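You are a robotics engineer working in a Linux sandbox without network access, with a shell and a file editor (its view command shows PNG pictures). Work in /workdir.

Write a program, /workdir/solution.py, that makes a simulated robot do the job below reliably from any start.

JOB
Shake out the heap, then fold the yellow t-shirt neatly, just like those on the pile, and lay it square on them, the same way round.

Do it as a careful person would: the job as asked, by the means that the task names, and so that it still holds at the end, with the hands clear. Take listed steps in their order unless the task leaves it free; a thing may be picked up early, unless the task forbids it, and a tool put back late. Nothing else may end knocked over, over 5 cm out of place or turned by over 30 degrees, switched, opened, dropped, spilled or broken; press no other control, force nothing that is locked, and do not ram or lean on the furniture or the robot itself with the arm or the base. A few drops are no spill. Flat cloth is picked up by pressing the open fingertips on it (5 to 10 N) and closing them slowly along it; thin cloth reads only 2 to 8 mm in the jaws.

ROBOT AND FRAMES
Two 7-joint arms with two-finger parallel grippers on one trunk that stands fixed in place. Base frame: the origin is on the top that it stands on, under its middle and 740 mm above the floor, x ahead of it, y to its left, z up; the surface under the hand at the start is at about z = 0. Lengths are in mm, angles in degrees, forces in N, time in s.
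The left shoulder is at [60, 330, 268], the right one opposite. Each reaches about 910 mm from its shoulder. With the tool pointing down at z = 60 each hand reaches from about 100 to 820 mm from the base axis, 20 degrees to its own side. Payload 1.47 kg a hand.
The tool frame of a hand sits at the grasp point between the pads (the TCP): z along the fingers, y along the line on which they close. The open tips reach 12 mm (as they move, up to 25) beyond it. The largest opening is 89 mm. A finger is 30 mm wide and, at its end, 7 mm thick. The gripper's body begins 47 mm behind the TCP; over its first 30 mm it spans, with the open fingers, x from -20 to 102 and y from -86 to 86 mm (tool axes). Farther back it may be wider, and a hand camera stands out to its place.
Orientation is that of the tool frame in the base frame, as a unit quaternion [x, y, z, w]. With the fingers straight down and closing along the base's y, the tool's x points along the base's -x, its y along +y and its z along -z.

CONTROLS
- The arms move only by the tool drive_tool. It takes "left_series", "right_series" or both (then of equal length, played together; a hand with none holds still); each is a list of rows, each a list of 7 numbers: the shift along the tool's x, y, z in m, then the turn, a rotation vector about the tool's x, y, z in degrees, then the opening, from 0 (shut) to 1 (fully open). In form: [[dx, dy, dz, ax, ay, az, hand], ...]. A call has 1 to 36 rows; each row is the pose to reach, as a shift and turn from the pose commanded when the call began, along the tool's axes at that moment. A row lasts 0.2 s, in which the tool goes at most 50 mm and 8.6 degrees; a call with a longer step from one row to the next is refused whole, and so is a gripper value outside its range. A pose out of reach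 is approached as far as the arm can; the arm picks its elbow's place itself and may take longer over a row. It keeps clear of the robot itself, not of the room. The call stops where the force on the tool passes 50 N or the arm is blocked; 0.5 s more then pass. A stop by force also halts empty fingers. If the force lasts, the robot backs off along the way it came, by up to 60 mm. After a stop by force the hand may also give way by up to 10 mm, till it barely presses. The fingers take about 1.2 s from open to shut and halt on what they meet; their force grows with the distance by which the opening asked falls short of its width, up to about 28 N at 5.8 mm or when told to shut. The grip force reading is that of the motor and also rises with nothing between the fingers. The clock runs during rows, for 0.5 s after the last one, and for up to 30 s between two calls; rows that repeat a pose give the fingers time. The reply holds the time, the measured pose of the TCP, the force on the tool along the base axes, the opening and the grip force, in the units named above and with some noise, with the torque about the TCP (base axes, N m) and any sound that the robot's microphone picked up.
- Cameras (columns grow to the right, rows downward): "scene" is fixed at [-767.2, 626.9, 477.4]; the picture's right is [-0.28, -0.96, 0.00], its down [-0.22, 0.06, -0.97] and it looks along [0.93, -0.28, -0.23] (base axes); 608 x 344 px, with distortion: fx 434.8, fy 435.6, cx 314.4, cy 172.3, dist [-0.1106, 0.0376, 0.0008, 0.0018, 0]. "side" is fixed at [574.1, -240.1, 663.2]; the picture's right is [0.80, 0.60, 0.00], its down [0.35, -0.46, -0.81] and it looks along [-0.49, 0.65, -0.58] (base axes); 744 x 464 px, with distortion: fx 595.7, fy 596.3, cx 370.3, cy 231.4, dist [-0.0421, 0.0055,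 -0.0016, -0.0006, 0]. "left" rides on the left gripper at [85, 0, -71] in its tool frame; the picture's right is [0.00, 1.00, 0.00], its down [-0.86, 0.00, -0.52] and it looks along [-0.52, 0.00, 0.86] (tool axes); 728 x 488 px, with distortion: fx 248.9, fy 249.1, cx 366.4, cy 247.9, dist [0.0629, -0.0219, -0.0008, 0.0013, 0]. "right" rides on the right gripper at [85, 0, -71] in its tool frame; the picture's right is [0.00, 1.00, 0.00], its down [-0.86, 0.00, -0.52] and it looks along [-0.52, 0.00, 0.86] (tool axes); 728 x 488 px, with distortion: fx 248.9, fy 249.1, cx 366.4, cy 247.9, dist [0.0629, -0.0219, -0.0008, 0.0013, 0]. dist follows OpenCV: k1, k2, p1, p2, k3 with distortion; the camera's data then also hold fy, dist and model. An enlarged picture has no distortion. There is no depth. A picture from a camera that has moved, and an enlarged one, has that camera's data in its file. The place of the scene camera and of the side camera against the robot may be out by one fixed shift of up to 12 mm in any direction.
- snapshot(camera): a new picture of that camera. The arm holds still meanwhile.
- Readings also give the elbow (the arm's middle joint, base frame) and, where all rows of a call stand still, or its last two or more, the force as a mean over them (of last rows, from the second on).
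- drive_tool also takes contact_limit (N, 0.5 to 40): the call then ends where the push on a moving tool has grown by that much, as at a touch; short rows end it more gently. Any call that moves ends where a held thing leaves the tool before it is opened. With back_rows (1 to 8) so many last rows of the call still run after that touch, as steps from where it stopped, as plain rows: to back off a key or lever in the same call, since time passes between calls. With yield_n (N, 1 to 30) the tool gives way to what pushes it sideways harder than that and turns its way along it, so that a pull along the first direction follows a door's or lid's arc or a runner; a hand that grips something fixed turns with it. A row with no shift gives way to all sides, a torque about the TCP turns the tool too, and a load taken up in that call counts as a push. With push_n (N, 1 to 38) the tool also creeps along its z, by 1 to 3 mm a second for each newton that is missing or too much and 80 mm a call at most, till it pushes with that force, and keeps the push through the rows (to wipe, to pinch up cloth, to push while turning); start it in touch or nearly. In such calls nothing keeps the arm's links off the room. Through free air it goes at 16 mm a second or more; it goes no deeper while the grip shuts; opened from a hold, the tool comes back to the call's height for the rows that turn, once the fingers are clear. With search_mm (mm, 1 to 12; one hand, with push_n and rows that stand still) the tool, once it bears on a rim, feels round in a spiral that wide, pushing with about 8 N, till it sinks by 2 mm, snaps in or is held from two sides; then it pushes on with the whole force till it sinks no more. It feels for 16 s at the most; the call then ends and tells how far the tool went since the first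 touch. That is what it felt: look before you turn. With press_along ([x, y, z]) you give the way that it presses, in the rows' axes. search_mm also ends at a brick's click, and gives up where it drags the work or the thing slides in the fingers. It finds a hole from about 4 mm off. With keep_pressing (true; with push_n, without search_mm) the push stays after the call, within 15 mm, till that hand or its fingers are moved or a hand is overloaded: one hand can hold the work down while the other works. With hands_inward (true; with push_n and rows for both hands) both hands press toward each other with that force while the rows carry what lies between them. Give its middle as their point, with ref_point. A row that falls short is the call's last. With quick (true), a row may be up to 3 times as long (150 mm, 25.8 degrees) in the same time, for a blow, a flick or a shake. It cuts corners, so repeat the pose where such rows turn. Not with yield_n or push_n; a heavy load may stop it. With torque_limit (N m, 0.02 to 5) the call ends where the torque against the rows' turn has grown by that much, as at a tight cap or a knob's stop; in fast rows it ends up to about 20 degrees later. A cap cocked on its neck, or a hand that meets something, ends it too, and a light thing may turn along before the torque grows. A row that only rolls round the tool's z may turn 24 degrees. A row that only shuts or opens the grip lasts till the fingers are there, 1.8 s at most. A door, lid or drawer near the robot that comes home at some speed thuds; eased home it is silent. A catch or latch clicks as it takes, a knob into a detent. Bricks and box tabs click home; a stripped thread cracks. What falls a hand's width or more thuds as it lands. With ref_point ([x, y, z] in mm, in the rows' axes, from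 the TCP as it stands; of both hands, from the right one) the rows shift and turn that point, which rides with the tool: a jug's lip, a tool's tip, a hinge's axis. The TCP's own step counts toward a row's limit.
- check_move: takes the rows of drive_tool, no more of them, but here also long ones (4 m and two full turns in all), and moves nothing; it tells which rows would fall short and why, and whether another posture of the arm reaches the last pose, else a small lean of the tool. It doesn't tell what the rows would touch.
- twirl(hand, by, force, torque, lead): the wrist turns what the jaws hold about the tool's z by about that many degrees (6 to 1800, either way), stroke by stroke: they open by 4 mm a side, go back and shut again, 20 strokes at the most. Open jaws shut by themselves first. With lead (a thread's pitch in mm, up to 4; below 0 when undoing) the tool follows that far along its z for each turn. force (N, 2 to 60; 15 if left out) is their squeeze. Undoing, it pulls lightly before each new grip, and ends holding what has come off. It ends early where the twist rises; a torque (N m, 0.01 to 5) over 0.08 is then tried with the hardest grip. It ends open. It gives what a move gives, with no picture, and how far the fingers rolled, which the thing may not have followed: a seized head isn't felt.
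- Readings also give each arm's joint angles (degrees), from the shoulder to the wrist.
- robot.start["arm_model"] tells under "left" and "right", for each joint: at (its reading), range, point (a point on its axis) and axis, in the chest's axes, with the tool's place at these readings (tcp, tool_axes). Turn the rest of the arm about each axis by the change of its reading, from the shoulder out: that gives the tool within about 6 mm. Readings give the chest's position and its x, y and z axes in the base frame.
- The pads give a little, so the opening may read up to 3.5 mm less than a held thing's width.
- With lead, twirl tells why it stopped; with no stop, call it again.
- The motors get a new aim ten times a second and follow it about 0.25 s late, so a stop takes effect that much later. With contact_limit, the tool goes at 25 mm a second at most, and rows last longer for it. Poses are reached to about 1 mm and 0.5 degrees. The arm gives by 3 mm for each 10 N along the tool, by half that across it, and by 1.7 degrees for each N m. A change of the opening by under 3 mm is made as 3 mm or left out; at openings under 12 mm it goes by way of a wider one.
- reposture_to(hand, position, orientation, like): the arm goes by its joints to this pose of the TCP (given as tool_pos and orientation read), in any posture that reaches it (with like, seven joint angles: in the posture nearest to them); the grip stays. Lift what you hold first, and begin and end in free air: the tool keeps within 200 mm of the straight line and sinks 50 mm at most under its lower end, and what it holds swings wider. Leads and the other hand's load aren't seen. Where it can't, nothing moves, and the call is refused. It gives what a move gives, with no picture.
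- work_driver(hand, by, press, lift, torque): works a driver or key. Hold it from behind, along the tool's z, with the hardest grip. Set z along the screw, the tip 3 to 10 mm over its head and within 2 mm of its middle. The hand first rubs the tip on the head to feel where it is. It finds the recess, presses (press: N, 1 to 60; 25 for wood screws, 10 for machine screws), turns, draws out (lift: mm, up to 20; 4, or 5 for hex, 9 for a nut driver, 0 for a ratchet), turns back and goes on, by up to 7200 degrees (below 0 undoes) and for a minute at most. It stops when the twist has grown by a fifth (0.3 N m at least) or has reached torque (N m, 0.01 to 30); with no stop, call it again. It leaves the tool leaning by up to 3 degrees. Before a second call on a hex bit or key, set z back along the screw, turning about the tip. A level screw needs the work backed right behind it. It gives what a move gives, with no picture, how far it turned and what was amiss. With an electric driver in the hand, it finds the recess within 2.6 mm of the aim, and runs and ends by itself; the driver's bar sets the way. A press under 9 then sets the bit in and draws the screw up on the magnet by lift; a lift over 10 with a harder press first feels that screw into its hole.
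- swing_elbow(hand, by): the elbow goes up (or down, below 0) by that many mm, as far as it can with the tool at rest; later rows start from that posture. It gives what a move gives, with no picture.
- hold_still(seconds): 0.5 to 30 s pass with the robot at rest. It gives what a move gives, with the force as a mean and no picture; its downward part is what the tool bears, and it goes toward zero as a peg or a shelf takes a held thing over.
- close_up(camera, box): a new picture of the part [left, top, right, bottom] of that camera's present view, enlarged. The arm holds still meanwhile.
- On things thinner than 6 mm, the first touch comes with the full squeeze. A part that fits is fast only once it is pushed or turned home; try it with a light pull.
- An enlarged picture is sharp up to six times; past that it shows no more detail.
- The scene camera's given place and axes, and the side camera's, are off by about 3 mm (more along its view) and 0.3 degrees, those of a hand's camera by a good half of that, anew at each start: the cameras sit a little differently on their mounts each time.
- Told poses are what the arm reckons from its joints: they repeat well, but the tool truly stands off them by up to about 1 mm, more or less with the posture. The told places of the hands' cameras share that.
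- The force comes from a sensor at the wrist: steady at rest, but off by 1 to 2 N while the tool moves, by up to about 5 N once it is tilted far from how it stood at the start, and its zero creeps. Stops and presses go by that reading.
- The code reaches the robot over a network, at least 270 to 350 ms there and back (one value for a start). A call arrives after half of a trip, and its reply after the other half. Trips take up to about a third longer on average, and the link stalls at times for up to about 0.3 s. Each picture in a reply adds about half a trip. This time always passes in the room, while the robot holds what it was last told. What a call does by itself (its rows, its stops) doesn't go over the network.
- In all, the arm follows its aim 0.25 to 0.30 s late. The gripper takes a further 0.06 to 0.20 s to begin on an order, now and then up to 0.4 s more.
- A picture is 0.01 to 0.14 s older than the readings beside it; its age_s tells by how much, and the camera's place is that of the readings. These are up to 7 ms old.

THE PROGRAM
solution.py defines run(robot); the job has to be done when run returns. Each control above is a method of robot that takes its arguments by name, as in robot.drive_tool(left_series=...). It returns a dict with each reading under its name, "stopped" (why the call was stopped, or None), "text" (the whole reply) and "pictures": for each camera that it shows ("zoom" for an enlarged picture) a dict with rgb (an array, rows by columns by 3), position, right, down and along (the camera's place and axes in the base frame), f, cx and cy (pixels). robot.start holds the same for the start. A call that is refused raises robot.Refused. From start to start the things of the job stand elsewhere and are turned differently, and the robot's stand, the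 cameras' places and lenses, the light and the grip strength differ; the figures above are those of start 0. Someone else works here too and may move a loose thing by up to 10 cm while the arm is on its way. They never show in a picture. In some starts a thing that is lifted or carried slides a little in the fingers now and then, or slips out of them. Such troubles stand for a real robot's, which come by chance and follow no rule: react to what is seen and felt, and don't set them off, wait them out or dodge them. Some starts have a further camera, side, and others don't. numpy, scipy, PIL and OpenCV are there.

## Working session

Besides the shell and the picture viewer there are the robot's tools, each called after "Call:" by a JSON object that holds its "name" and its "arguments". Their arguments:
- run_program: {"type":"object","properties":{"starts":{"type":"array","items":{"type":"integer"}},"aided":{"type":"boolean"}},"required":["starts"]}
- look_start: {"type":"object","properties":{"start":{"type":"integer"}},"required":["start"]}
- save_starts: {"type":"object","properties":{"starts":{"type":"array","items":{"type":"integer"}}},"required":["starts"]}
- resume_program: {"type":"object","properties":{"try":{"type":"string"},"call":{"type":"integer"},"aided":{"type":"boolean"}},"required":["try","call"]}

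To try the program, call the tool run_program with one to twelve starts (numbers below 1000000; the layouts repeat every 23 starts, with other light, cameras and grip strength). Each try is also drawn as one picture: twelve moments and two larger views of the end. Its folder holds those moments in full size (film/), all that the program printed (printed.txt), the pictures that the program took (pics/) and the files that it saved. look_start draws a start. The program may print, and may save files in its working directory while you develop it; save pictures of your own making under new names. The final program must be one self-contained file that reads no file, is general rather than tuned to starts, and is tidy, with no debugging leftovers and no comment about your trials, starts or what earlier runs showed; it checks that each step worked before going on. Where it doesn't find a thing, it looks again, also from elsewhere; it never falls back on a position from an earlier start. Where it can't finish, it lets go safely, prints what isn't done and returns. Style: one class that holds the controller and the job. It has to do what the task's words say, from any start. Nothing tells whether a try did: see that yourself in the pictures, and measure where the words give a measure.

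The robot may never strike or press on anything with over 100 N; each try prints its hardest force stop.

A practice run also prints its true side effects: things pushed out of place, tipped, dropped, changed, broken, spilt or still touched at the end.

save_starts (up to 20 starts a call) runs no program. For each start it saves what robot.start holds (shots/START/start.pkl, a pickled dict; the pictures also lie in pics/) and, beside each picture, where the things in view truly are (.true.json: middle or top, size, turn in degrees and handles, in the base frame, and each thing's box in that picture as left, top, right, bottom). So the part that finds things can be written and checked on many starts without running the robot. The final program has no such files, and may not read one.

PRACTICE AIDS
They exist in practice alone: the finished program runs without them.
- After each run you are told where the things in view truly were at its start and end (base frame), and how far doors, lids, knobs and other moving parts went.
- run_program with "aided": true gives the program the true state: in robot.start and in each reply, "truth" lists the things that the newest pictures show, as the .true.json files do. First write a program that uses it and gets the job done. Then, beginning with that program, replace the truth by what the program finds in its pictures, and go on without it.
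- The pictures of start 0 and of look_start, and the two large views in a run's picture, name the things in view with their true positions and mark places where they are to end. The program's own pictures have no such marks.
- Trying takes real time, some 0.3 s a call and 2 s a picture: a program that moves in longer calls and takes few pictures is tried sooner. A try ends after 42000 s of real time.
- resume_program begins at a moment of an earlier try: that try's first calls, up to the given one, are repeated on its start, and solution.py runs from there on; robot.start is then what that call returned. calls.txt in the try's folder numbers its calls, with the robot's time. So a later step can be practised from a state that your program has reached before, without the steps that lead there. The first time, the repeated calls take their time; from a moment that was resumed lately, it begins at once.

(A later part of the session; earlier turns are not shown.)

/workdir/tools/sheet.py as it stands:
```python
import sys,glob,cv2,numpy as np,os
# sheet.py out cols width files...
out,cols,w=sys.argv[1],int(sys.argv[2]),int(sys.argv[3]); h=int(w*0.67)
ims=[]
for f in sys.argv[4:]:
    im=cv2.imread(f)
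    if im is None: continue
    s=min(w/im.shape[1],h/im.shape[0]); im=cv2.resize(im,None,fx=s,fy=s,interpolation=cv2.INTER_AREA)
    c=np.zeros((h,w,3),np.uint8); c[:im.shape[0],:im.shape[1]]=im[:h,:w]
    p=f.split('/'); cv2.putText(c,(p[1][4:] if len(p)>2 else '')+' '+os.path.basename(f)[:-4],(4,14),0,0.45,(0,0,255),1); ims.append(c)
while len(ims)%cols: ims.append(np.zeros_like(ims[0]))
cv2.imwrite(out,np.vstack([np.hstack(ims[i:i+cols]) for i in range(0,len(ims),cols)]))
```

Call:
{"name": "run_program", "arguments": {"starts": [2,3,10,12], "aided": true}}

```text
start 2: the program ran to its end; ended at 456 s after 180 calls; force stops 0; side effects: none; picture: runs/027_start2/film.png
truly, at the start (base frame, mm): yellow t-shirt middle [246.0, 215.0, 28.0], its own corners (two of the hem, then the upper outer ends) [[185.0, 241.0, 2.0], [203.0, 151.0, 2.0], [230.0, 120.0, 1.0], [212.0, 302.0, 1.0]], the middle of its top edge [342.0, 182.0, 2.0], 20% lying open; address label middle [495.0, -10.0, 75.0], turned -90.0 degrees; label feeder middle [521.0, -10.0, 38.0], turned -90.0 degrees; folded yellow t-shirt middle [266.0, 489.0, 31.0], turned -93.0 degrees; folded yellow t-shirt middle [270.0, 486.0, 10.0], turned -93.0 degrees; brown carton left top flap middle [382.0, -175.0, 8.0], turned to 0.0 degrees (shut 90.0, open 0.0); brown carton left wall middle [295.0, -175.0, 8.0], turned to 2.0 degrees (shut 90.0, open 0.0); brown carton front top flap middle [386.0, -205.0, 2.0], turned to 0.0 degrees (shut 90.0, open 0.0); brown carton middle [295.0, -205.0, 2.0], turned -90.0 degrees; brown carton left bottom flap middle [207.0, -175.0, 8.0], turned to 0.0 degrees (shut 90.0, open 0.0); brown carton front bottom flap middle [204.0, -205.0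, 2.0], turned to 0.0 degrees (shut 90.0, open 0.0)
truly, at the end (base frame, mm): yellow t-shirt middle [387.0, 200.0, 14.0], its own corners (two of the hem, then the upper outer ends) [[477.0, 351.0, 14.0], [556.0, 67.0, 4.0], [343.0, 52.0, 11.0], [268.0, 381.0, 9.0]], the middle of its top edge [414.0, 217.0, 19.0], 45% lying open; address label middle [495.0, -10.0, 75.0], turned -90.0 degrees; folded yellow t-shirt middle [266.0, 489.0, 31.0], turned -93.0 degrees; label feeder middle [521.0, -10.0, 38.0], turned -90.0 degrees; folded yellow t-shirt middle [270.0, 486.0, 10.0], turned -93.0 degrees; brown carton left top flap middle [382.0, -175.0, 8.0], turned to 0.0 degrees (shut 90.0, open 0.0); brown carton left wall middle [295.0, -175.0, 8.0], turned to 2.0 degrees (shut 90.0, open 0.0); brown carton front top flap middle [386.0, -205.0, 2.0], turned to 0.0 degrees (shut 90.0, open 0.0); brown carton left bottom flap middle [207.0, -175.0, 8.0], turned to 0.0 degrees (shut 90.0, open 0.0); brown carton middle [295.0, -205.0, 2.0], turned -90.0 degrees; brown carton front bottom flap middle [204.0, -205.0, 2.0], turned to 0.0 degrees (shut 90.0, open 0.0)
truly, parts that move: brown carton left top flap turns from 90 (shut) to 0 (open) degrees: 0 at the start, 0 to 0 on the way, 0 at the end; brown carton left wall turns from 90 (shut) to 0 (open) degrees: 2 at the start, 2 to 2 on the way, 2 at the end; brown carton front top flap turns from 90 (shut) to 0 (open) degrees: 0 at the start, 0 to 0 on the way, 0 at the end; brown carton left bottom flap turns from 90 (shut) to 0 (open) degrees: 0 at the start, 0 to 0 on the way, 0 at the end; brown carton front bottom flap turns from 90 (shut) to 0 (open) degrees: 0 at the start, 0 to 0 on the way, 0 at the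 end; brown carton back top flap turns from 90 (shut) to 0 (open) degrees: 0 at the start, 0 to 0 on the way, 0 at the end; brown carton back wall turns from 90 (shut) to 0 (open) degrees: 178 at the start, 178 to 178 on the way, 178 at the end; brown carton back bottom flap turns from 90 (shut) to 0 (open) degrees: 0 at the start, 0 to 0 on the way, 0 at the end
ck(fr,half); d.photograph_pile(d.pile[0]); d.draw('end',50,False); d.truth()
  File "solution.py", line 772, in spread
    self.look()
    ~~~~~~~~~^^
  File "solution.py", line 1004, in counted
    if k>12: raise RuntimeError('enough')
             ^^^^^^^^^^^^^^^^^^^^^^^^^^^^
RuntimeError: enough

start 3: the program ran to its end; ended at 306 s after 140 calls; force stops 0; side effects: none; picture: runs/027_start3/film.png
truly, at the start (base frame, mm): yellow t-shirt middle [260.0, 105.0, 28.0], its own corners (two of the hem, then the upper outer ends) [[195.0, 114.0, 2.0], [235.0, 31.0, 2.0], [269.0, 9.0, 1.0], [204.0, 180.0, 1.0]], the middle of its top edge [362.0, 98.0, 2.0], 20% lying open; address label middle [495.0, -110.0, 75.0], turned -90.0 degrees; label feeder middle [521.0, -110.0, 38.0], turned -90.0 degrees; folded yellow t-shirt middle [277.0, 376.0, 31.0], turned -85.0 degrees; folded yellow t-shirt middle [284.0, 379.0, 10.0], turned -85.0 degrees; brown carton left top flap middle [382.0, -275.0, 8.0], turned to 0.0 degrees (shut 90.0, open 0.0); brown carton left wall middle [295.0, -275.0, 8.0], turned to 2.0 degrees (shut 90.0, open 0.0); brown carton front top flap middle [386.0, -305.0, 2.0], turned to 0.0 degrees (shut 90.0, open 0.0)
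truly, at the end (base frame, mm): yellow t-shirt middle [412.0, 118.0, 11.0], its own corners (two of the hem, then the upper outer ends) [[349.0, -99.0, 6.0], [567.0, -48.0, 2.0], [515.0, 189.0, 1.0], [281.0, 183.0, 37.0]], the middle of its top edge [372.0, 283.0, 15.0], 65% lying open; address label middle [495.0, -110.0, 75.0], turned -90.0 degrees; label feeder middle [521.0, -110.0, 38.0], turned -90.0 degrees; folded yellow t-shirt middle [277.0, 376.0, 31.0], turned -85.0 degrees; folded yellow t-shirt middle [284.0, 379.0, 10.0], turned -85.0 degrees; brown carton left top flap middle [382.0, -275.0, 8.0], turned to 0.0 degrees (shut 90.0, open 0.0); brown carton left wall middle [295.0, -275.0, 8.0], turned to 2.0 degrees (shut 90.0, open 0.0); brown carton front top flap middle [386.0, -305.0, 2.0], turned to 0.0 degrees (shut 90.0, open 0.0); brown carton middle [295.0, -305.0, 2.0], turned -90.0 degrees; brown carton left bottom flap middle [208.0, -275.0, 8.0], turned to 0.0 degrees (shut 90.0, open 0.0); brown carton front bottom flap middle [204.0, -305.0, 2.0], turned to 0.0 degrees (shut 90.0, open 0.0); brown carton back top flap middle [386.0, -465.0, 11.0], turned to 0.0 degrees (shut 90.0, open 0.0); brown carton back wall middle [295.0, -465.0, 11.0], turned to 178.0 degrees (shut 90.0, open 0.0); brown carton back bottom flap middle [204.0, -465.0, 11.0], turned to 0.0 degrees (shut 90.0, open 0.0)
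truly, parts that move: brown carton left top flap turns from 90 (shut) to 0 (open) degrees: 0 at the start, 0 to 0 on the way, 0 at the end; brown carton left wall turns from 90 (shut) to 0 (open) degrees: 2 at the start, 2 to 2 on the way, 2 at the end; brown carton front top flap turns from 90 (shut) to 0 (open) degrees: 0 at the start, 0 to 0 on the way, 0 at the end; brown carton left bottom flap turns from 90 (shut) to 0 (open) degrees: 0 at the start, 0 to 0 on the way, 0 at the end; brown carton front bottom flap turns from 90 (shut) to 0 (open) degrees: 0 at the start, 0 to 0 on the way, 0 at the end; brown carton back top flap turns from 90 (shut) to 0 (open) degrees: 0 at the start, 0 to 0 on the way, 0 at the end; brown carton back wall turns from 90 (shut) to 0 (open) degrees: 178 at the start, 178 to 178 on the way, 178 at the end; brown carton back bottom flap turns from 90 (shut) to 0 (open) degrees: 0 at the start, 0 to 0 on the way, 0 at the end
^^^^^^^^^^^^^^^^^^^^^
  File "solution.py", line 975, in pinch
    return super().pinch(grips,*a,**k)
           ~~~~~~~~~~~~~^^^^^^^^^^^^^^
  File "solution.py", line 335, in pinch
    raise self.Setback("the fingers closed on nothing")
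<run_path>.ShirtFolder.Setback: the fingers closed on nothing

start 10: the program ran to its end; ended at 433 s after 180 calls; force stops 0; side effects: none; picture: runs/027_start10/film.png
truly, at the start (base frame, mm): yellow t-shirt middle [305.0, 305.0, 28.0], its own corners (two of the hem, then the upper outer ends) [[241.0, 320.0, 2.0], [274.0, 234.0, 2.0], [306.0, 208.0, 1.0], [257.0, 385.0, 1.0]], the middle of its top edge [406.0, 288.0, 2.0], 20% lying open; address label middle [495.0, 90.0, 75.0], turned -90.0 degrees; label feeder middle [521.0, 90.0, 38.0], turned -90.0 degrees; brown carton left top flap middle [382.0, -75.0, 8.0], turned to 0.0 degrees (shut 90.0, open 0.0); brown carton front top flap middle [386.0, -105.0, 2.0], turned to 0.0 degrees (shut 90.0, open 0.0); brown carton left wall middle [295.0, -75.0, 8.0], turned to 2.0 degrees (shut 90.0, open 0.0); brown carton middle [295.0, -105.0, 2.0], turned -90.0 degrees; brown carton left bottom flap middle [208.0, -75.0, 8.0], turned to 0.0 degrees (shut 90.0, open 0.0); brown carton front bottom flap middle [204.0, -105.0, 2.0], turned to 0.0 degrees (shut 90.0, open 0.0); folded yellow t-shirt middle [177.0, 584.0, 31.0], turned -96.0 degrees; brown carton back top flap middle [386.0, -265.0, 11.0], turned to 0.0 degrees (shut 90.0, open 0.0); folded yellow t-shirt middle [181.0, 578.0, 10.0], turned -96.0 degrees; brown carton back wall middle [295.0, -265.0, 11.0], turned to 178.0 degrees (shut 90.0, open 0.0)
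truly, at the end (base frame, mm): yellow t-shirt middle [394.0, 309.0, 13.0], its own corners (two of the hem, then the upper outer ends) [[521.0, 461.0, 5.0], [503.0, 173.0, 8.0], [308.0, 143.0, 1.0], [335.0, 424.0, 15.0]], the middle of its top edge [346.0, 279.0, 5.0], 44% lying open; address label middle [495.0, 90.0, 75.0], turned -90.0 degrees; label feeder middle [521.0, 90.0, 38.0], turned -90.0 degrees; folded yellow t-shirt middle [177.0, 584.0, 31.0], turned -96.0 degrees; folded yellow t-shirt middle [181.0, 578.0, 10.0], turned -96.0 degrees; brown carton left top flap middle [382.0, -75.0, 8.0], turned to 0.0 degrees (shut 90.0, open 0.0); brown carton left wall middle [295.0, -75.0, 8.0], turned to 2.0 degrees (shut 90.0, open 0.0); brown carton left bottom flap middle [208.0, -75.0, 8.0], turned to 0.0 degrees (shut 90.0, open 0.0); brown carton middle [295.0, -105.0, 2.0], turned -90.0 degrees; brown carton front top flap middle [386.0, -105.0, 2.0], turned to 0.0 degrees (shut 90.0, open 0.0); brown carton front bottom flap middle [204.0, -105.0, 2.0], turned to 0.0 degrees (shut 90.0, open 0.0)
truly, parts that move: brown carton left top flap turns from 90 (shut) to 0 (open) degrees: 0 at the start, 0 to 0 on the way, 0 at the end; brown carton front top flap turns from 90 (shut) to 0 (open) degrees: 0 at the start, 0 to 0 on the way, 0 at the end; brown carton left wall turns from 90 (shut) to 0 (open) degrees: 2 at the start, 2 to 2 on the way, 2 at the end; brown carton left bottom flap turns from 90 (shut) to 0 (open) degrees: 0 at the start, 0 to 0 on the way, 0 at the end; brown carton front bottom flap turns from 90 (shut) to 0 (open) degrees: 0 at the start, 0 to 0 on the way, 0 at the end; brown carton back top flap turns from 90 (shut) to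 0 (open) degrees: 0 at the start, 0 to 0 on the way, 0 at the end; brown carton back wall turns from 90 (shut) to 0 (open) degrees: 178 at the start, 178 to 178 on the way, 178 at the end; brown carton back bottom flap turns from 90 (shut) to 0 (open) degrees: 0 at the start, 0 to 0 on the way, 0 at the end
ck(fr,half); d.photograph_pile(d.pile[0]); d.draw('end',50,False); d.truth()
  File "solution.py", line 772, in spread
    self.look()
    ~~~~~~~~~^^
  File "solution.py", line 1004, in counted
    if k>12: raise RuntimeError('enough')
             ^^^^^^^^^^^^^^^^^^^^^^^^^^^^
RuntimeError: enough

start 12: the program ran to its end; ended at 404 s after 180 calls; force stops 0; side effects: none; picture: runs/027_start12/film.png
truly, at the start (base frame, mm): yellow t-shirt middle [233.0, 98.0, 28.0], its own corners (two of the hem, then the upper outer ends) [[170.0, 114.0, 2.0], [200.0, 28.0, 2.0], [232.0, 1.0, 1.0], [187.0, 179.0, 1.0]], the middle of its top edge [333.0, 80.0, 2.0], 20% lying open; folded yellow t-shirt middle [371.0, 363.0, 31.0], turned -82.0 degrees; address label middle [495.0, -110.0, 75.0], turned -90.0 degrees; folded yellow t-shirt middle [377.0, 368.0, 10.0], turned -82.0 degrees; label feeder middle [521.0, -110.0, 38.0], turned -90.0 degrees; brown carton left top flap middle [382.0, -275.0, 8.0], turned to 0.0 degrees (shut 90.0, open 0.0)
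truly, at the end (base frame, mm): yellow t-shirt middle [332.0, 86.0, 18.0], its own corners (two of the hem, then the upper outer ends) [[245.0, 161.0, 30.0], [364.0, 203.0, 11.0], [481.0, 134.0, 1.0], [341.0, -74.0, 40.0]], the middle of its top edge [410.0, -61.0, 2.0], 48% lying open; address label middle [495.0, -110.0, 75.0], turned -90.0 degrees; label feeder middle [521.0, -110.0, 38.0], turned -90.0 degrees; brown carton left wall middle [295.0, -275.0, 8.0], turned to 2.0 degrees (shut 90.0, open 0.0); folded yellow t-shirt middle [371.0, 363.0, 31.0], turned -82.0 degrees; brown carton left top flap middle [382.0, -275.0, 8.0], turned to 0.0 degrees (shut 90.0, open 0.0); brown carton left bottom flap middle [207.0, -275.0, 8.0], turned to 0.0 degrees (shut 90.0, open 0.0); folded yellow t-shirt middle [377.0, 368.0, 10.0], turned -82.0 degrees; brown carton middle [295.0, -305.0, 2.0], turned -90.0 degrees; brown carton front top flap middle [386.0, -305.0, 2.0], turned to 0.0 degrees (shut 90.0, open 0.0); brown carton front bottom flap middle [204.0, -305.0, 2.0], turned to 0.0 degrees (shut 90.0, open 0.0); brown carton back wall middle [295.0, -465.0, 11.0], turned to 178.0 degrees (shut 90.0, open 0.0)
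truly, parts that move: brown carton left top flap turns from 90 (shut) to 0 (open) degrees: 0 at the start, 0 to 0 on the way, 0 at the end; brown carton left wall turns from 90 (shut) to 0 (open) degrees: 2 at the start, 2 to 2 on the way, 2 at the end; brown carton front top flap turns from 90 (shut) to 0 (open) degrees: 0 at the start, 0 to 0 on the way, 0 at the end; brown carton left bottom flap turns from 90 (shut) to 0 (open) degrees: 0 at the start, 0 to 0 on the way, 0 at the end; brown carton front bottom flap turns from 90 (shut) to 0 (open) degrees: 0 at the start, 0 to 0 on the way, 0 at the end; brown carton back top flap turns from 90 (shut) to 0 (open) degrees: 0 at the start, 0 to 0 on the way, 0 at the end; brown carton back wall turns from 90 (shut) to 0 (open) degrees: 178 at the start, 178 to 178 on the way, 178 at the end; brown carton back bottom flap turns from 90 (shut) to 0 (open) degrees: 0 at the start, 0 to 0 on the way, 0 at the end
ck(fr,half); d.photograph_pile(d.pile[0]); d.draw('end',50,False); d.truth()
  File "solution.py", line 772, in spread
    self.look()
    ~~~~~~~~~^^
  File "solution.py", line 1004, in counted
    if k>12: raise RuntimeError('enough')
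             ^^^^^^^^^^^^^^^^^^^^^^^^^^^^
RuntimeError: enough
```

Call:
{"name": "resume_program", "arguments": {"try": "010_start7", "call": 71, "aided": true}}

```text
start 7: the program ran to its end; ended at 191 s after 25 calls; force stops 0; side effects: none; picture: runs/028_start7/film.png
truly, at the start (base frame, mm): yellow t-shirt middle [266.0, 172.0, 28.0], its own corners (two of the hem, then the upper outer ends) [[201.0, 181.0, 2.0], [242.0, 99.0, 2.0], [276.0, 76.0, 1.0], [210.0, 247.0, 1.0]], the middle of its top edge [368.0, 167.0, 2.0], 20% lying open; address label middle [495.0, -10.0, 75.0], turned -90.0 degrees; label feeder middle [521.0, -10.0, 38.0], turned -90.0 degrees; folded yellow t-shirt middle [365.0, 474.0, 31.0], turned -89.0 degrees; brown carton left top flap middle [382.0, -175.0, 8.0], turned to 0.0 degrees (shut 90.0, open 0.0); folded yellow t-shirt middle [371.0, 474.0, 10.0], turned -89.0 degrees; brown carton front top flap middle [386.0, -205.0, 2.0], turned to 0.0 degrees (shut 90.0, open 0.0); brown carton left wall middle [295.0, -175.0, 8.0], turned to 2.0 degrees (shut 90.0, open 0.0); brown carton middle [295.0, -205.0, 2.0], turned -90.0 degrees; brown carton left bottom flap middle [207.0, -175.0, 8.0], turned to 0.0 degrees (shut 90.0, open 0.0); brown carton front bottom flap middle [204.0, -205.0, 2.0], turned to 0.0 degrees (shut 90.0, open 0.0)
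truly, at the end (base frame, mm): yellow t-shirt middle [414.0, 201.0, 5.0], its own corners (two of the hem, then the upper outer ends) [[639.0, 95.0, 3.0], [601.0, 399.0, 2.0], [293.0, 356.0, 1.0], [363.0, 33.0, 1.0]], the middle of its top edge [220.0, 160.0, 2.0], 91% lying open; brown carton back top flap middle [386.0, -365.0, 11.0], turned to 0.0 degrees (shut 90.0, open 0.0); brown carton back wall middle [295.0, -365.0, 11.0], turned to 178.0 degrees (shut 90.0, open 0.0); brown carton front top flap middle [386.0, -205.0, 2.0], turned to 0.0 degrees (shut 90.0, open 0.0); brown carton middle [295.0, -205.0, 2.0], turned -90.0 degrees; brown carton left top flap middle [382.0, -175.0, 8.0], turned to 0.0 degrees (shut 90.0, open 0.0); brown carton left wall middle [295.0, -175.0, 8.0], turned to 2.0 degrees (shut 90.0, open 0.0); brown carton back bottom flap middle [204.0, -365.0, 11.0], turned to 0.0 degrees (shut 90.0, open 0.0); brown carton front bottom flap middle [204.0, -205.0, 2.0], turned to 0.0 degrees (shut 90.0, open 0.0); brown carton left bottom flap middle [207.0, -175.0, 8.0], turned to 0.0 degrees (shut 90.0, open 0.0); folded yellow t-shirt middle [366.0, 476.0, 31.0], turned -90.0 degrees; folded yellow t-shirt middle [371.0, 474.0, 10.0], turned -90.0 degrees; address label middle [495.0, -10.0, 75.0], turned -90.0 degrees; label feeder middle [521.0, -10.0, 38.0], turned -90.0 degrees
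truly, parts that move: brown carton left top flap turns from 90 (shut) to 0 (open) degrees: 0 at the start, 0 to 0 on the way, 0 at the end; brown carton front top flap turns from 90 (shut) to 0 (open) degrees: 0 at the start, 0 to 0 on the way, 0 at the end; brown carton left wall turns from 90 (shut) to 0 (open) degrees: 2 at the start, 2 to 2 on the way, 2 at the end; brown carton left bottom flap turns from 90 (shut) to 0 (open) degrees: 0 at the start, 0 to 0 on the way, 0 at the end; brown carton front bottom flap turns from 90 (shut) to 0 (open) degrees: 0 at the start, 0 to 0 on the way, 0 at the end; brown carton back top flap turns from 90 (shut) to 0 (open) degrees: 0 at the start, 0 to 0 on the way, 0 at the end; brown carton back wall turns from 90 (shut) to 0 (open) degrees: 178 at the start, 178 to 178 on the way, 178 at the end; brown carton back bottom flap turns from 90 (shut) to 0 (open) degrees: 0 at the start, 0 to 0 on the way, 0 at the end
, line 584, in survey
    raise failure
  File "solution.py", line 579, in survey
    self.measure_pile()
    ~~~~~~~~~~~~~~~~~^^
  File "solution.py", line 529, in measure_pile
    raise self.Setback("the pile's outline is not clear")
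<run_path>.ShirtFolder.Setback: the pile's outline is not clear
```

```bash
cd /workdir; for s in 2 3 10 12; do echo == $s; grep -E '#' runs/027_start$s/log.txt | grep -v truepile | cut -c1-200 | grep -v 'pinch' | tail -42; done | cut -c1-190 | head -120
```

```text
== 2
[10 18s r17] # survey end=[716,630] pile=([265,489,-2] [108,90] 35.4) mark=[242,492,0] site=[240,180,6] obst=([526,-35,0] [60,81] 78.0) ([298,260,31] [14,68] 78.0) ([498,-35,0] [60,59] 78.0)
[10 18s r17] # truth own=[[185,241,2],[203,151,2],[230,120,1],[212,302,1]] neck=[342,182,2] open=0.2 top=73.0 box=[[217,107],[356,153],[262,313],[165,304]]
[12 22s r20] # look v02_look area=29.6 print=0.0
[12 22s r20] # truth own=[[185,241,2],[203,151,2],[230,120,1],[212,302,1]] neck=[342,182,2] open=0.2 top=73.0 box=[[217,107],[356,153],[262,313],[165,304]]
[12 22s r20] # >> shake_heap 
[25 56s r371] # look v03_look area=48.0 print=1.0
[25 56s r371] # truth own=[[283,144,2],[326,127,2],[468,140,1],[373,251,1]] neck=[544,151,10] open=0.3 top=56.0 box=[[231,95],[556,119],[513,237],[227,169]]
[25 56s r371] # >> shake_by_tip 
[38 90s r621] # look v04_look area=57.8 print=1.0
[38 90s r621] # truth own=[[291,120,2],[331,140,7],[587,213,1],[556,190,1]] neck=[685,293,18] open=0.4 top=46.0 box=[[324,76],[682,259],[680,298],[248,159]]
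[38 90s r621] # >> shake_by_diagonal 
[53 129s r901] # look v05_look area=57.8 print=1.0
[53 129s r901] # truth own=[[245,160,5],[300,152,9],[572,239,1],[497,174,1]] neck=[653,343,12] open=0.4 top=48.0 box=[[300,83],[630,236],[658,346],[224,216]]
[53 129s r901] # >> shake_by_sleeves 
[69 170s r1230] # look v06_look area=56.5 print=0.0
[69 170s r1230] # truth own=[[483,65,2],[395,36,30],[374,302,5],[439,325,1]] neck=[219,359,14] open=0.4 top=60.0 box=[[336,27],[511,82],[400,353],[201,358]]
[69 170s r1230] # >> shake_heap 
[82 201s r1515] # look v07_look area=41.7 print=0.0
[82 201s r1515] # truth own=[[512,136,3],[447,151,4],[310,106,34],[444,189,39]] neck=[321,233,54] open=0.3 top=69.0 box=[[239,91],[507,113],[511,175],[253,212]]
[82 201s r1515] # >> shake_by_tip 
[95 238s r1695] # look v08_look area=53.3 print=0.0
[95 238s r1695] # truth own=[[682,272,4],[557,201,2],[270,92,2],[402,270,1]] neck=[266,173,8] open=0.4 top=45.0 box=[[271,80],[676,249],[672,298],[239,137]]
[95 238s r1695] # >> shake_by_diagonal 
[110 276s r1858] # look v09_look area=49.5 print=0.0
[110 276s r1858] # truth own=[[656,321,12],[567,155,5],[241,86,1],[444,176,1]] neck=[242,169,2] open=0.3 top=57.0 box=[[246,76],[569,144],[659,340],[213,207]]
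[110 276s r1858] # >> shake_by_sleeves 
[126 318s r2048] # look v10_look area=99.9 print=1.0
[126 318s r2048] # truth own=[[502,441,2],[346,286,23],[313,31,6],[526,189,1]] neck=[546,96,5] open=0.7 top=52.0 box=[[299,30],[593,104],[513,445],[293,323]]
[126 318s r2048] # >> shake_heap 
[139 350s r2196] # look v11_look area=37.6 print=1.0
[139 350s r2196] # truth own=[[379,229,2],[226,217,11],[328,197,3],[444,294,2]] neck=[445,153,2] open=0.3 top=65.0 box=[[230,114],[475,104],[435,304],[226,217]]
[139 350s r2196] # >> shake_by_tip 
[152 385s r2372] # look v12_look area=63.2 print=0.0
[152 385s r2372] # truth own=[[440,235,1],[194,195,3],[301,130,1],[680,284,8]] neck=[492,193,2] open=0.5 top=38.0 box=[[352,56],[684,273],[634,309],[194,195]]
[152 385s r2372] # >> shake_by_diagonal 
[167 425s r2579] # look v13_look area=69.1 print=0.0
[167 425s r2579] # truth own=[[393,136,2],[199,202,4],[381,28,2],[657,334,9]] neck=[574,180,2] open=0.5 top=42.0 box=[[375,7],[657,323],[642,341],[199,202]]
[167 425s r2579] # >> shake_by_sleeves 
== 3
[10 16s r15] # survey end=[717,532] pile=([278,375,6] [108,90] 36.2) mark=[255,374,7] site=[230,60,14] obst=([530,-142,0] [62,91] 78.0) ([306,153,-44] [72,9] 78.0) ([502,-142,0] [62,69] 78.0
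[10 16s r15] # truth own=[[195,114,2],[235,31,2],[269,9,1],[204,180,1]] neck=[362,98,2] open=0.2 top=73.0 box=[[260,-7],[382,73],[250,204],[158,169]]
[12 19s r18] # look v02_look area=29.3 print=0.0
[12 19s r18] # truth own=[[195,114,2],[235,31,2],[269,9,1],[204,180,1]] neck=[362,98,2] open=0.2 top=73.0 box=[[260,-7],[382,73],[250,204],[158,169]]
[12 19s r18] # >> shake_heap 
[25 47s r306] # look v03_look area=45.6 print=0.0
[25 47s r306] # truth own=[[272,69,2],[256,45,2],[447,32,1],[436,194,1]] neck=[494,143,5] open=0.3 top=64.0 box=[[257,-35],[513,87],[434,209],[202,19]]
[25 47s r306] # >> shake_by_tip 
[38 76s r552] # look v04_look area=49.0 print=0.0
[38 76s r552] # truth own=[[280,69,2],[370,66,2],[579,163,1],[526,196,1]] neck=[628,223,4] open=0.3 top=43.0 box=[[330,-24],[653,182],[620,251],[264,84]]
[38 76s r552] # >> shake_by_diagonal 
[53 113s r884] # look v05_look area=58.4 print=0.0
[53 113s r884] # truth own=[[251,82,11],[427,-21,3],[600,183,6],[522,121,1]] neck=[617,282,11] open=0.4 top=45.0 box=[[433,-30],[631,253],[623,294],[234,90]]
[53 113s r884] # >> shake_by_sleeves 
[69 152s r1249] # look v06_look area=63.1 print=0.0
[69 152s r1249] # truth own=[[529,30,15],[355,-54,3],[290,145,51],[383,211,26]] neck=[236,213,51] open=0.4 top=74.0 box=[[387,-63],[548,68],[367,262],[204,186]]
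[69 152s r1249] # >> shake_heap 
[82 179s r1449] # look v07_look area=42.2 print=0.0
[82 179s r1449] # truth own=[[348,-2,2],[326,1,2],[386,207,1],[470,114,1]] neck=[439,98,2] open=0.3 top=69.0 box=[[301,-39],[479,103],[381,220],[216,15]]
[82 179s r1449] # >> shake_by_tip 
[95 207s r1600] # look v08_look area=61.7 print=0.0
[95 207s r1600] # truth own=[[429,105,2],[347,-82,7],[320,115,1],[668,181,1]] neck=[481,190,1] open=0.4 top=51.0 box=[[346,-82],[674,169],[637,226],[295,123]]
[95 207s r1600] # >> shake_by_diagonal 
[110 244s r1801] # look v09_look area=68.2 print=0.0
[110 244s r1801] # truth own=[[460,-33,6],[244,48,8],[370,-32,1],[610,236,3]] neck=[527,116,2] open=0.5 top=40.0 box=[[366,-47],[610,222],[609,271],[206,100]]
[110 244s r1801] # >> shake_by_sleeves 
[126 283s r2013] # look v10_look area=97.9 print=1.0
[126 283s r2013] # truth own=[[349,-99,6],[567,-48,2],[515,189,1],[281,183,37]] neck=[372,283,15] open=0.7 top=69.0 box=[[349,-99],[585,-41],[515,282],[254,200]]
[126 283s r2013] # >> shake_heap 
== 10
[10 18s r16] # survey end=[718,738] pile=([181,587,-6] [108,89] 38.1) mark=[156,591,-4] site=[220,270,10] obst=([530,80,0] [61,74] 78.0) ([259,560,-6] [23,63] 78.0) ([502,80,0] [61,52] 78.0)
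[10 18s r16] # truth own=[[241,320,2],[274,234,2],[306,208,1],[257,385,1]] neck=[406,288,2] open=0.2 top=73.0 box=[[295,193],[424,261],[305,404],[210,378]]
[12 22s r20] # look v02_look area=29.0 print=0.0
[12 22s r20] # truth own=[[241,320,2],[274,234,2],[306,208,1],[257,385,1]] neck=[406,288,2] open=0.2 top=73.0 box=[[295,193],[424,261],[305,404],[210,378]]
[12 22s r20] # >> shake_heap 
[25 54s r380] # look v03_look area=42.3 print=0.0
[25 54s r380] # truth own=[[326,263,1],[319,212,8],[488,211,18],[371,369,1]] neck=[493,360,4] open=0.3 top=57.0 box=[[236,147],[486,207],[493,360],[224,247]]
[25 54s r380] # >> shake_by_tip 
[38 84s r601] # look v04_look area=44.9 print=1.0
[38 84s r601] # truth own=[[293,236,1],[295,203,8],[501,250,11],[542,292,11]] neck=[628,416,3] open=0.3 top=48.0 box=[[289,204],[653,391],[628,416],[249,310]]
[38 84s r601] # >> shake_by_diagonal 
[53 121s r887] # look v05_look area=51.0 print=0.0
[53 121s r887] # truth own=[[262,265,14],[259,270,18],[533,274,8],[593,264,1]] neck=[631,458,5] open=0.4 top=51.0 box=[[282,238],[593,264],[628,467],[229,309]]
[53 121s r887] # >> shake_by_sleeves 
[69 156s r1216] # look v06_look area=52.5 print=1.0
[69 156s r1216] # truth own=[[377,148,18],[364,132,15],[470,184,1],[284,370,35]] neck=[444,411,5] open=0.4 top=73.0 box=[[337,129],[482,171],[417,459],[268,414]]
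[69 156s r1216] # >> shake_heap 
[82 188s r1450] # look v07_look area=38.4 print=0.0
[82 188s r1450] # truth own=[[397,253,10],[500,292,2],[434,223,28],[261,279,1]] neck=[353,272,77] open=0.3 top=94.0 box=[[465,204],[504,293],[263,353],[219,212]]
[82 188s r1450] # >> shake_by_tip 
[95 220s r1610] # look v08_look area=67.8 print=1.0
[95 220s r1610] # truth own=[[414,351,1],[647,416,3],[367,343,1],[335,138,1]] neck=[274,227,2] open=0.5 top=43.0 box=[[312,66],[647,416],[615,417],[262,248]]
[95 220s r1610] # >> shake_by_diagonal 
[110 259s r1825] # look v09_look area=69.3 print=0.0
[110 259s r1825] # truth own=[[506,224,6],[623,464,9],[479,186,1],[224,246,18]] neck=[235,266,2] open=0.5 top=56.0 box=[[213,237],[492,185],[620,474],[196,315]]
[110 259s r1825] # >> shake_by_sleeves 
[126 300s r2065] # look v10_look area=51.4 print=0.0
[126 300s r2065] # truth own=[[474,189,7],[524,426,2],[253,432,6],[392,160,12]] neck=[367,241,34] open=0.4 top=51.0 box=[[328,121],[477,189],[524,426],[246,437]]
[126 300s r2065] # >> shake_heap 
[139 330s r2236] # look v11_look area=41.5 print=0.0
[139 330s r2236] # truth own=[[518,244,2],[398,350,2],[197,325,8],[465,292,1]] neck=[304,177,3] open=0.3 top=52.0 box=[[250,164],[498,210],[380,373],[193,336]]
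[139 330s r2236] # >> shake_by_tip 
[152 360s r2389] # look v12_look area=47.9 print=0.0
[152 360s r2389] # truth own=[[652,415,11],[413,435,2],[228,230,3],[595,384,1]] neck=[404,269,2] open=0.3 top=48.0 box=[[261,192],[654,424],[654,424],[224,220]]
[152 360s r2389] # >> shake_by_diagonal 
[167 399s r2593] # look v13_look area=70.8 print=1.0
[167 399s r2593] # truth own=[[623,461,9],[479,290,2],[198,277,3],[555,216,1]] neck=[329,154,2] open=0.5 top=44.0 box=[[371,118],[584,183],[620,477],[193,270]]
[167 399s r2593] # >> shake_by_sleeves 
== 12
[10 16s r15] # survey end=[712,532] pile=([368,365,8] [108,90] 33.1) mark=[345,363,10] site=[180,20,18] obst=([526,-138,0] [62,89] 78.0) ([498,-138,0] [62,67] 78.0) ([326,-297,0] [96,103] 8.
[10 16s r15] # truth own=[[170,114,2],[200,28,2],[232,1,1],[187,179,1]] neck=[333,80,2] open=0.2 top=73.0 box=[[220,-14],[351,52],[235,197],[140,173]]
[12 20s r19] # look v02_look area=29.2 print=0.0
[12 20s r19] # truth own=[[170,114,2],[200,28,2],[232,1,1],[187,179,1]] neck=[333,80,2] open=0.2 top=73.0 box=[[220,-14],[351,52],[235,197],[140,173]]
[12 20s r19] # >> shake_heap 
[25 51s r335] # look v03_look area=44.4 print=0.0
[25 51s r335] # truth own=[[252,17,1],[274,-7,24],[463,13,12],[315,112,1]] neck=[430,152,2] open=0.3 top=64.0 box=[[210,-68],[466,1],[426,167],[175,-9]]
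[25 51s r335] # >> shake_by_tip 
[38 80s r597] # look v04_look area=44.7 print=0.0
[38 80s r597] # truth own=[[245,8,2],[294,-25,5],[490,106,9],[480,85,1]] neck=[567,225,2] open=0.3 top=46.0 box=[[266,-31],[579,186],[565,243],[215,76]]
[38 80s r597] # >> shake_by_diagonal 
```

```bash
cd /workdir; for s in 2 3 10 12; do python3 tools/sheet.py viz/s$s.jpg 4 450 runs/027_start$s/v*look.jpg; done; ls runs/027_start2
```

```text
calls.txt
film
film.png
log.txt
pics
printed.txt
solution.py
v01_pile.jpg
v02_look.jpg
v02_look.pkl
v03_look.jpg
v03_look.pkl
v04_look.jpg
v04_look.pkl
v05_look.jpg
v05_look.pkl
v06_look.jpg
v06_look.pkl
v07_look.jpg
v07_look.pkl
v08_look.jpg
v08_look.pkl
v09_look.jpg
v09_look.pkl
v10_look.jpg
v10_look.pkl
v11_look.jpg
v11_look.pkl
v12_look.jpg
v12_look.pkl
v13_look.jpg
v13_look.pkl
```

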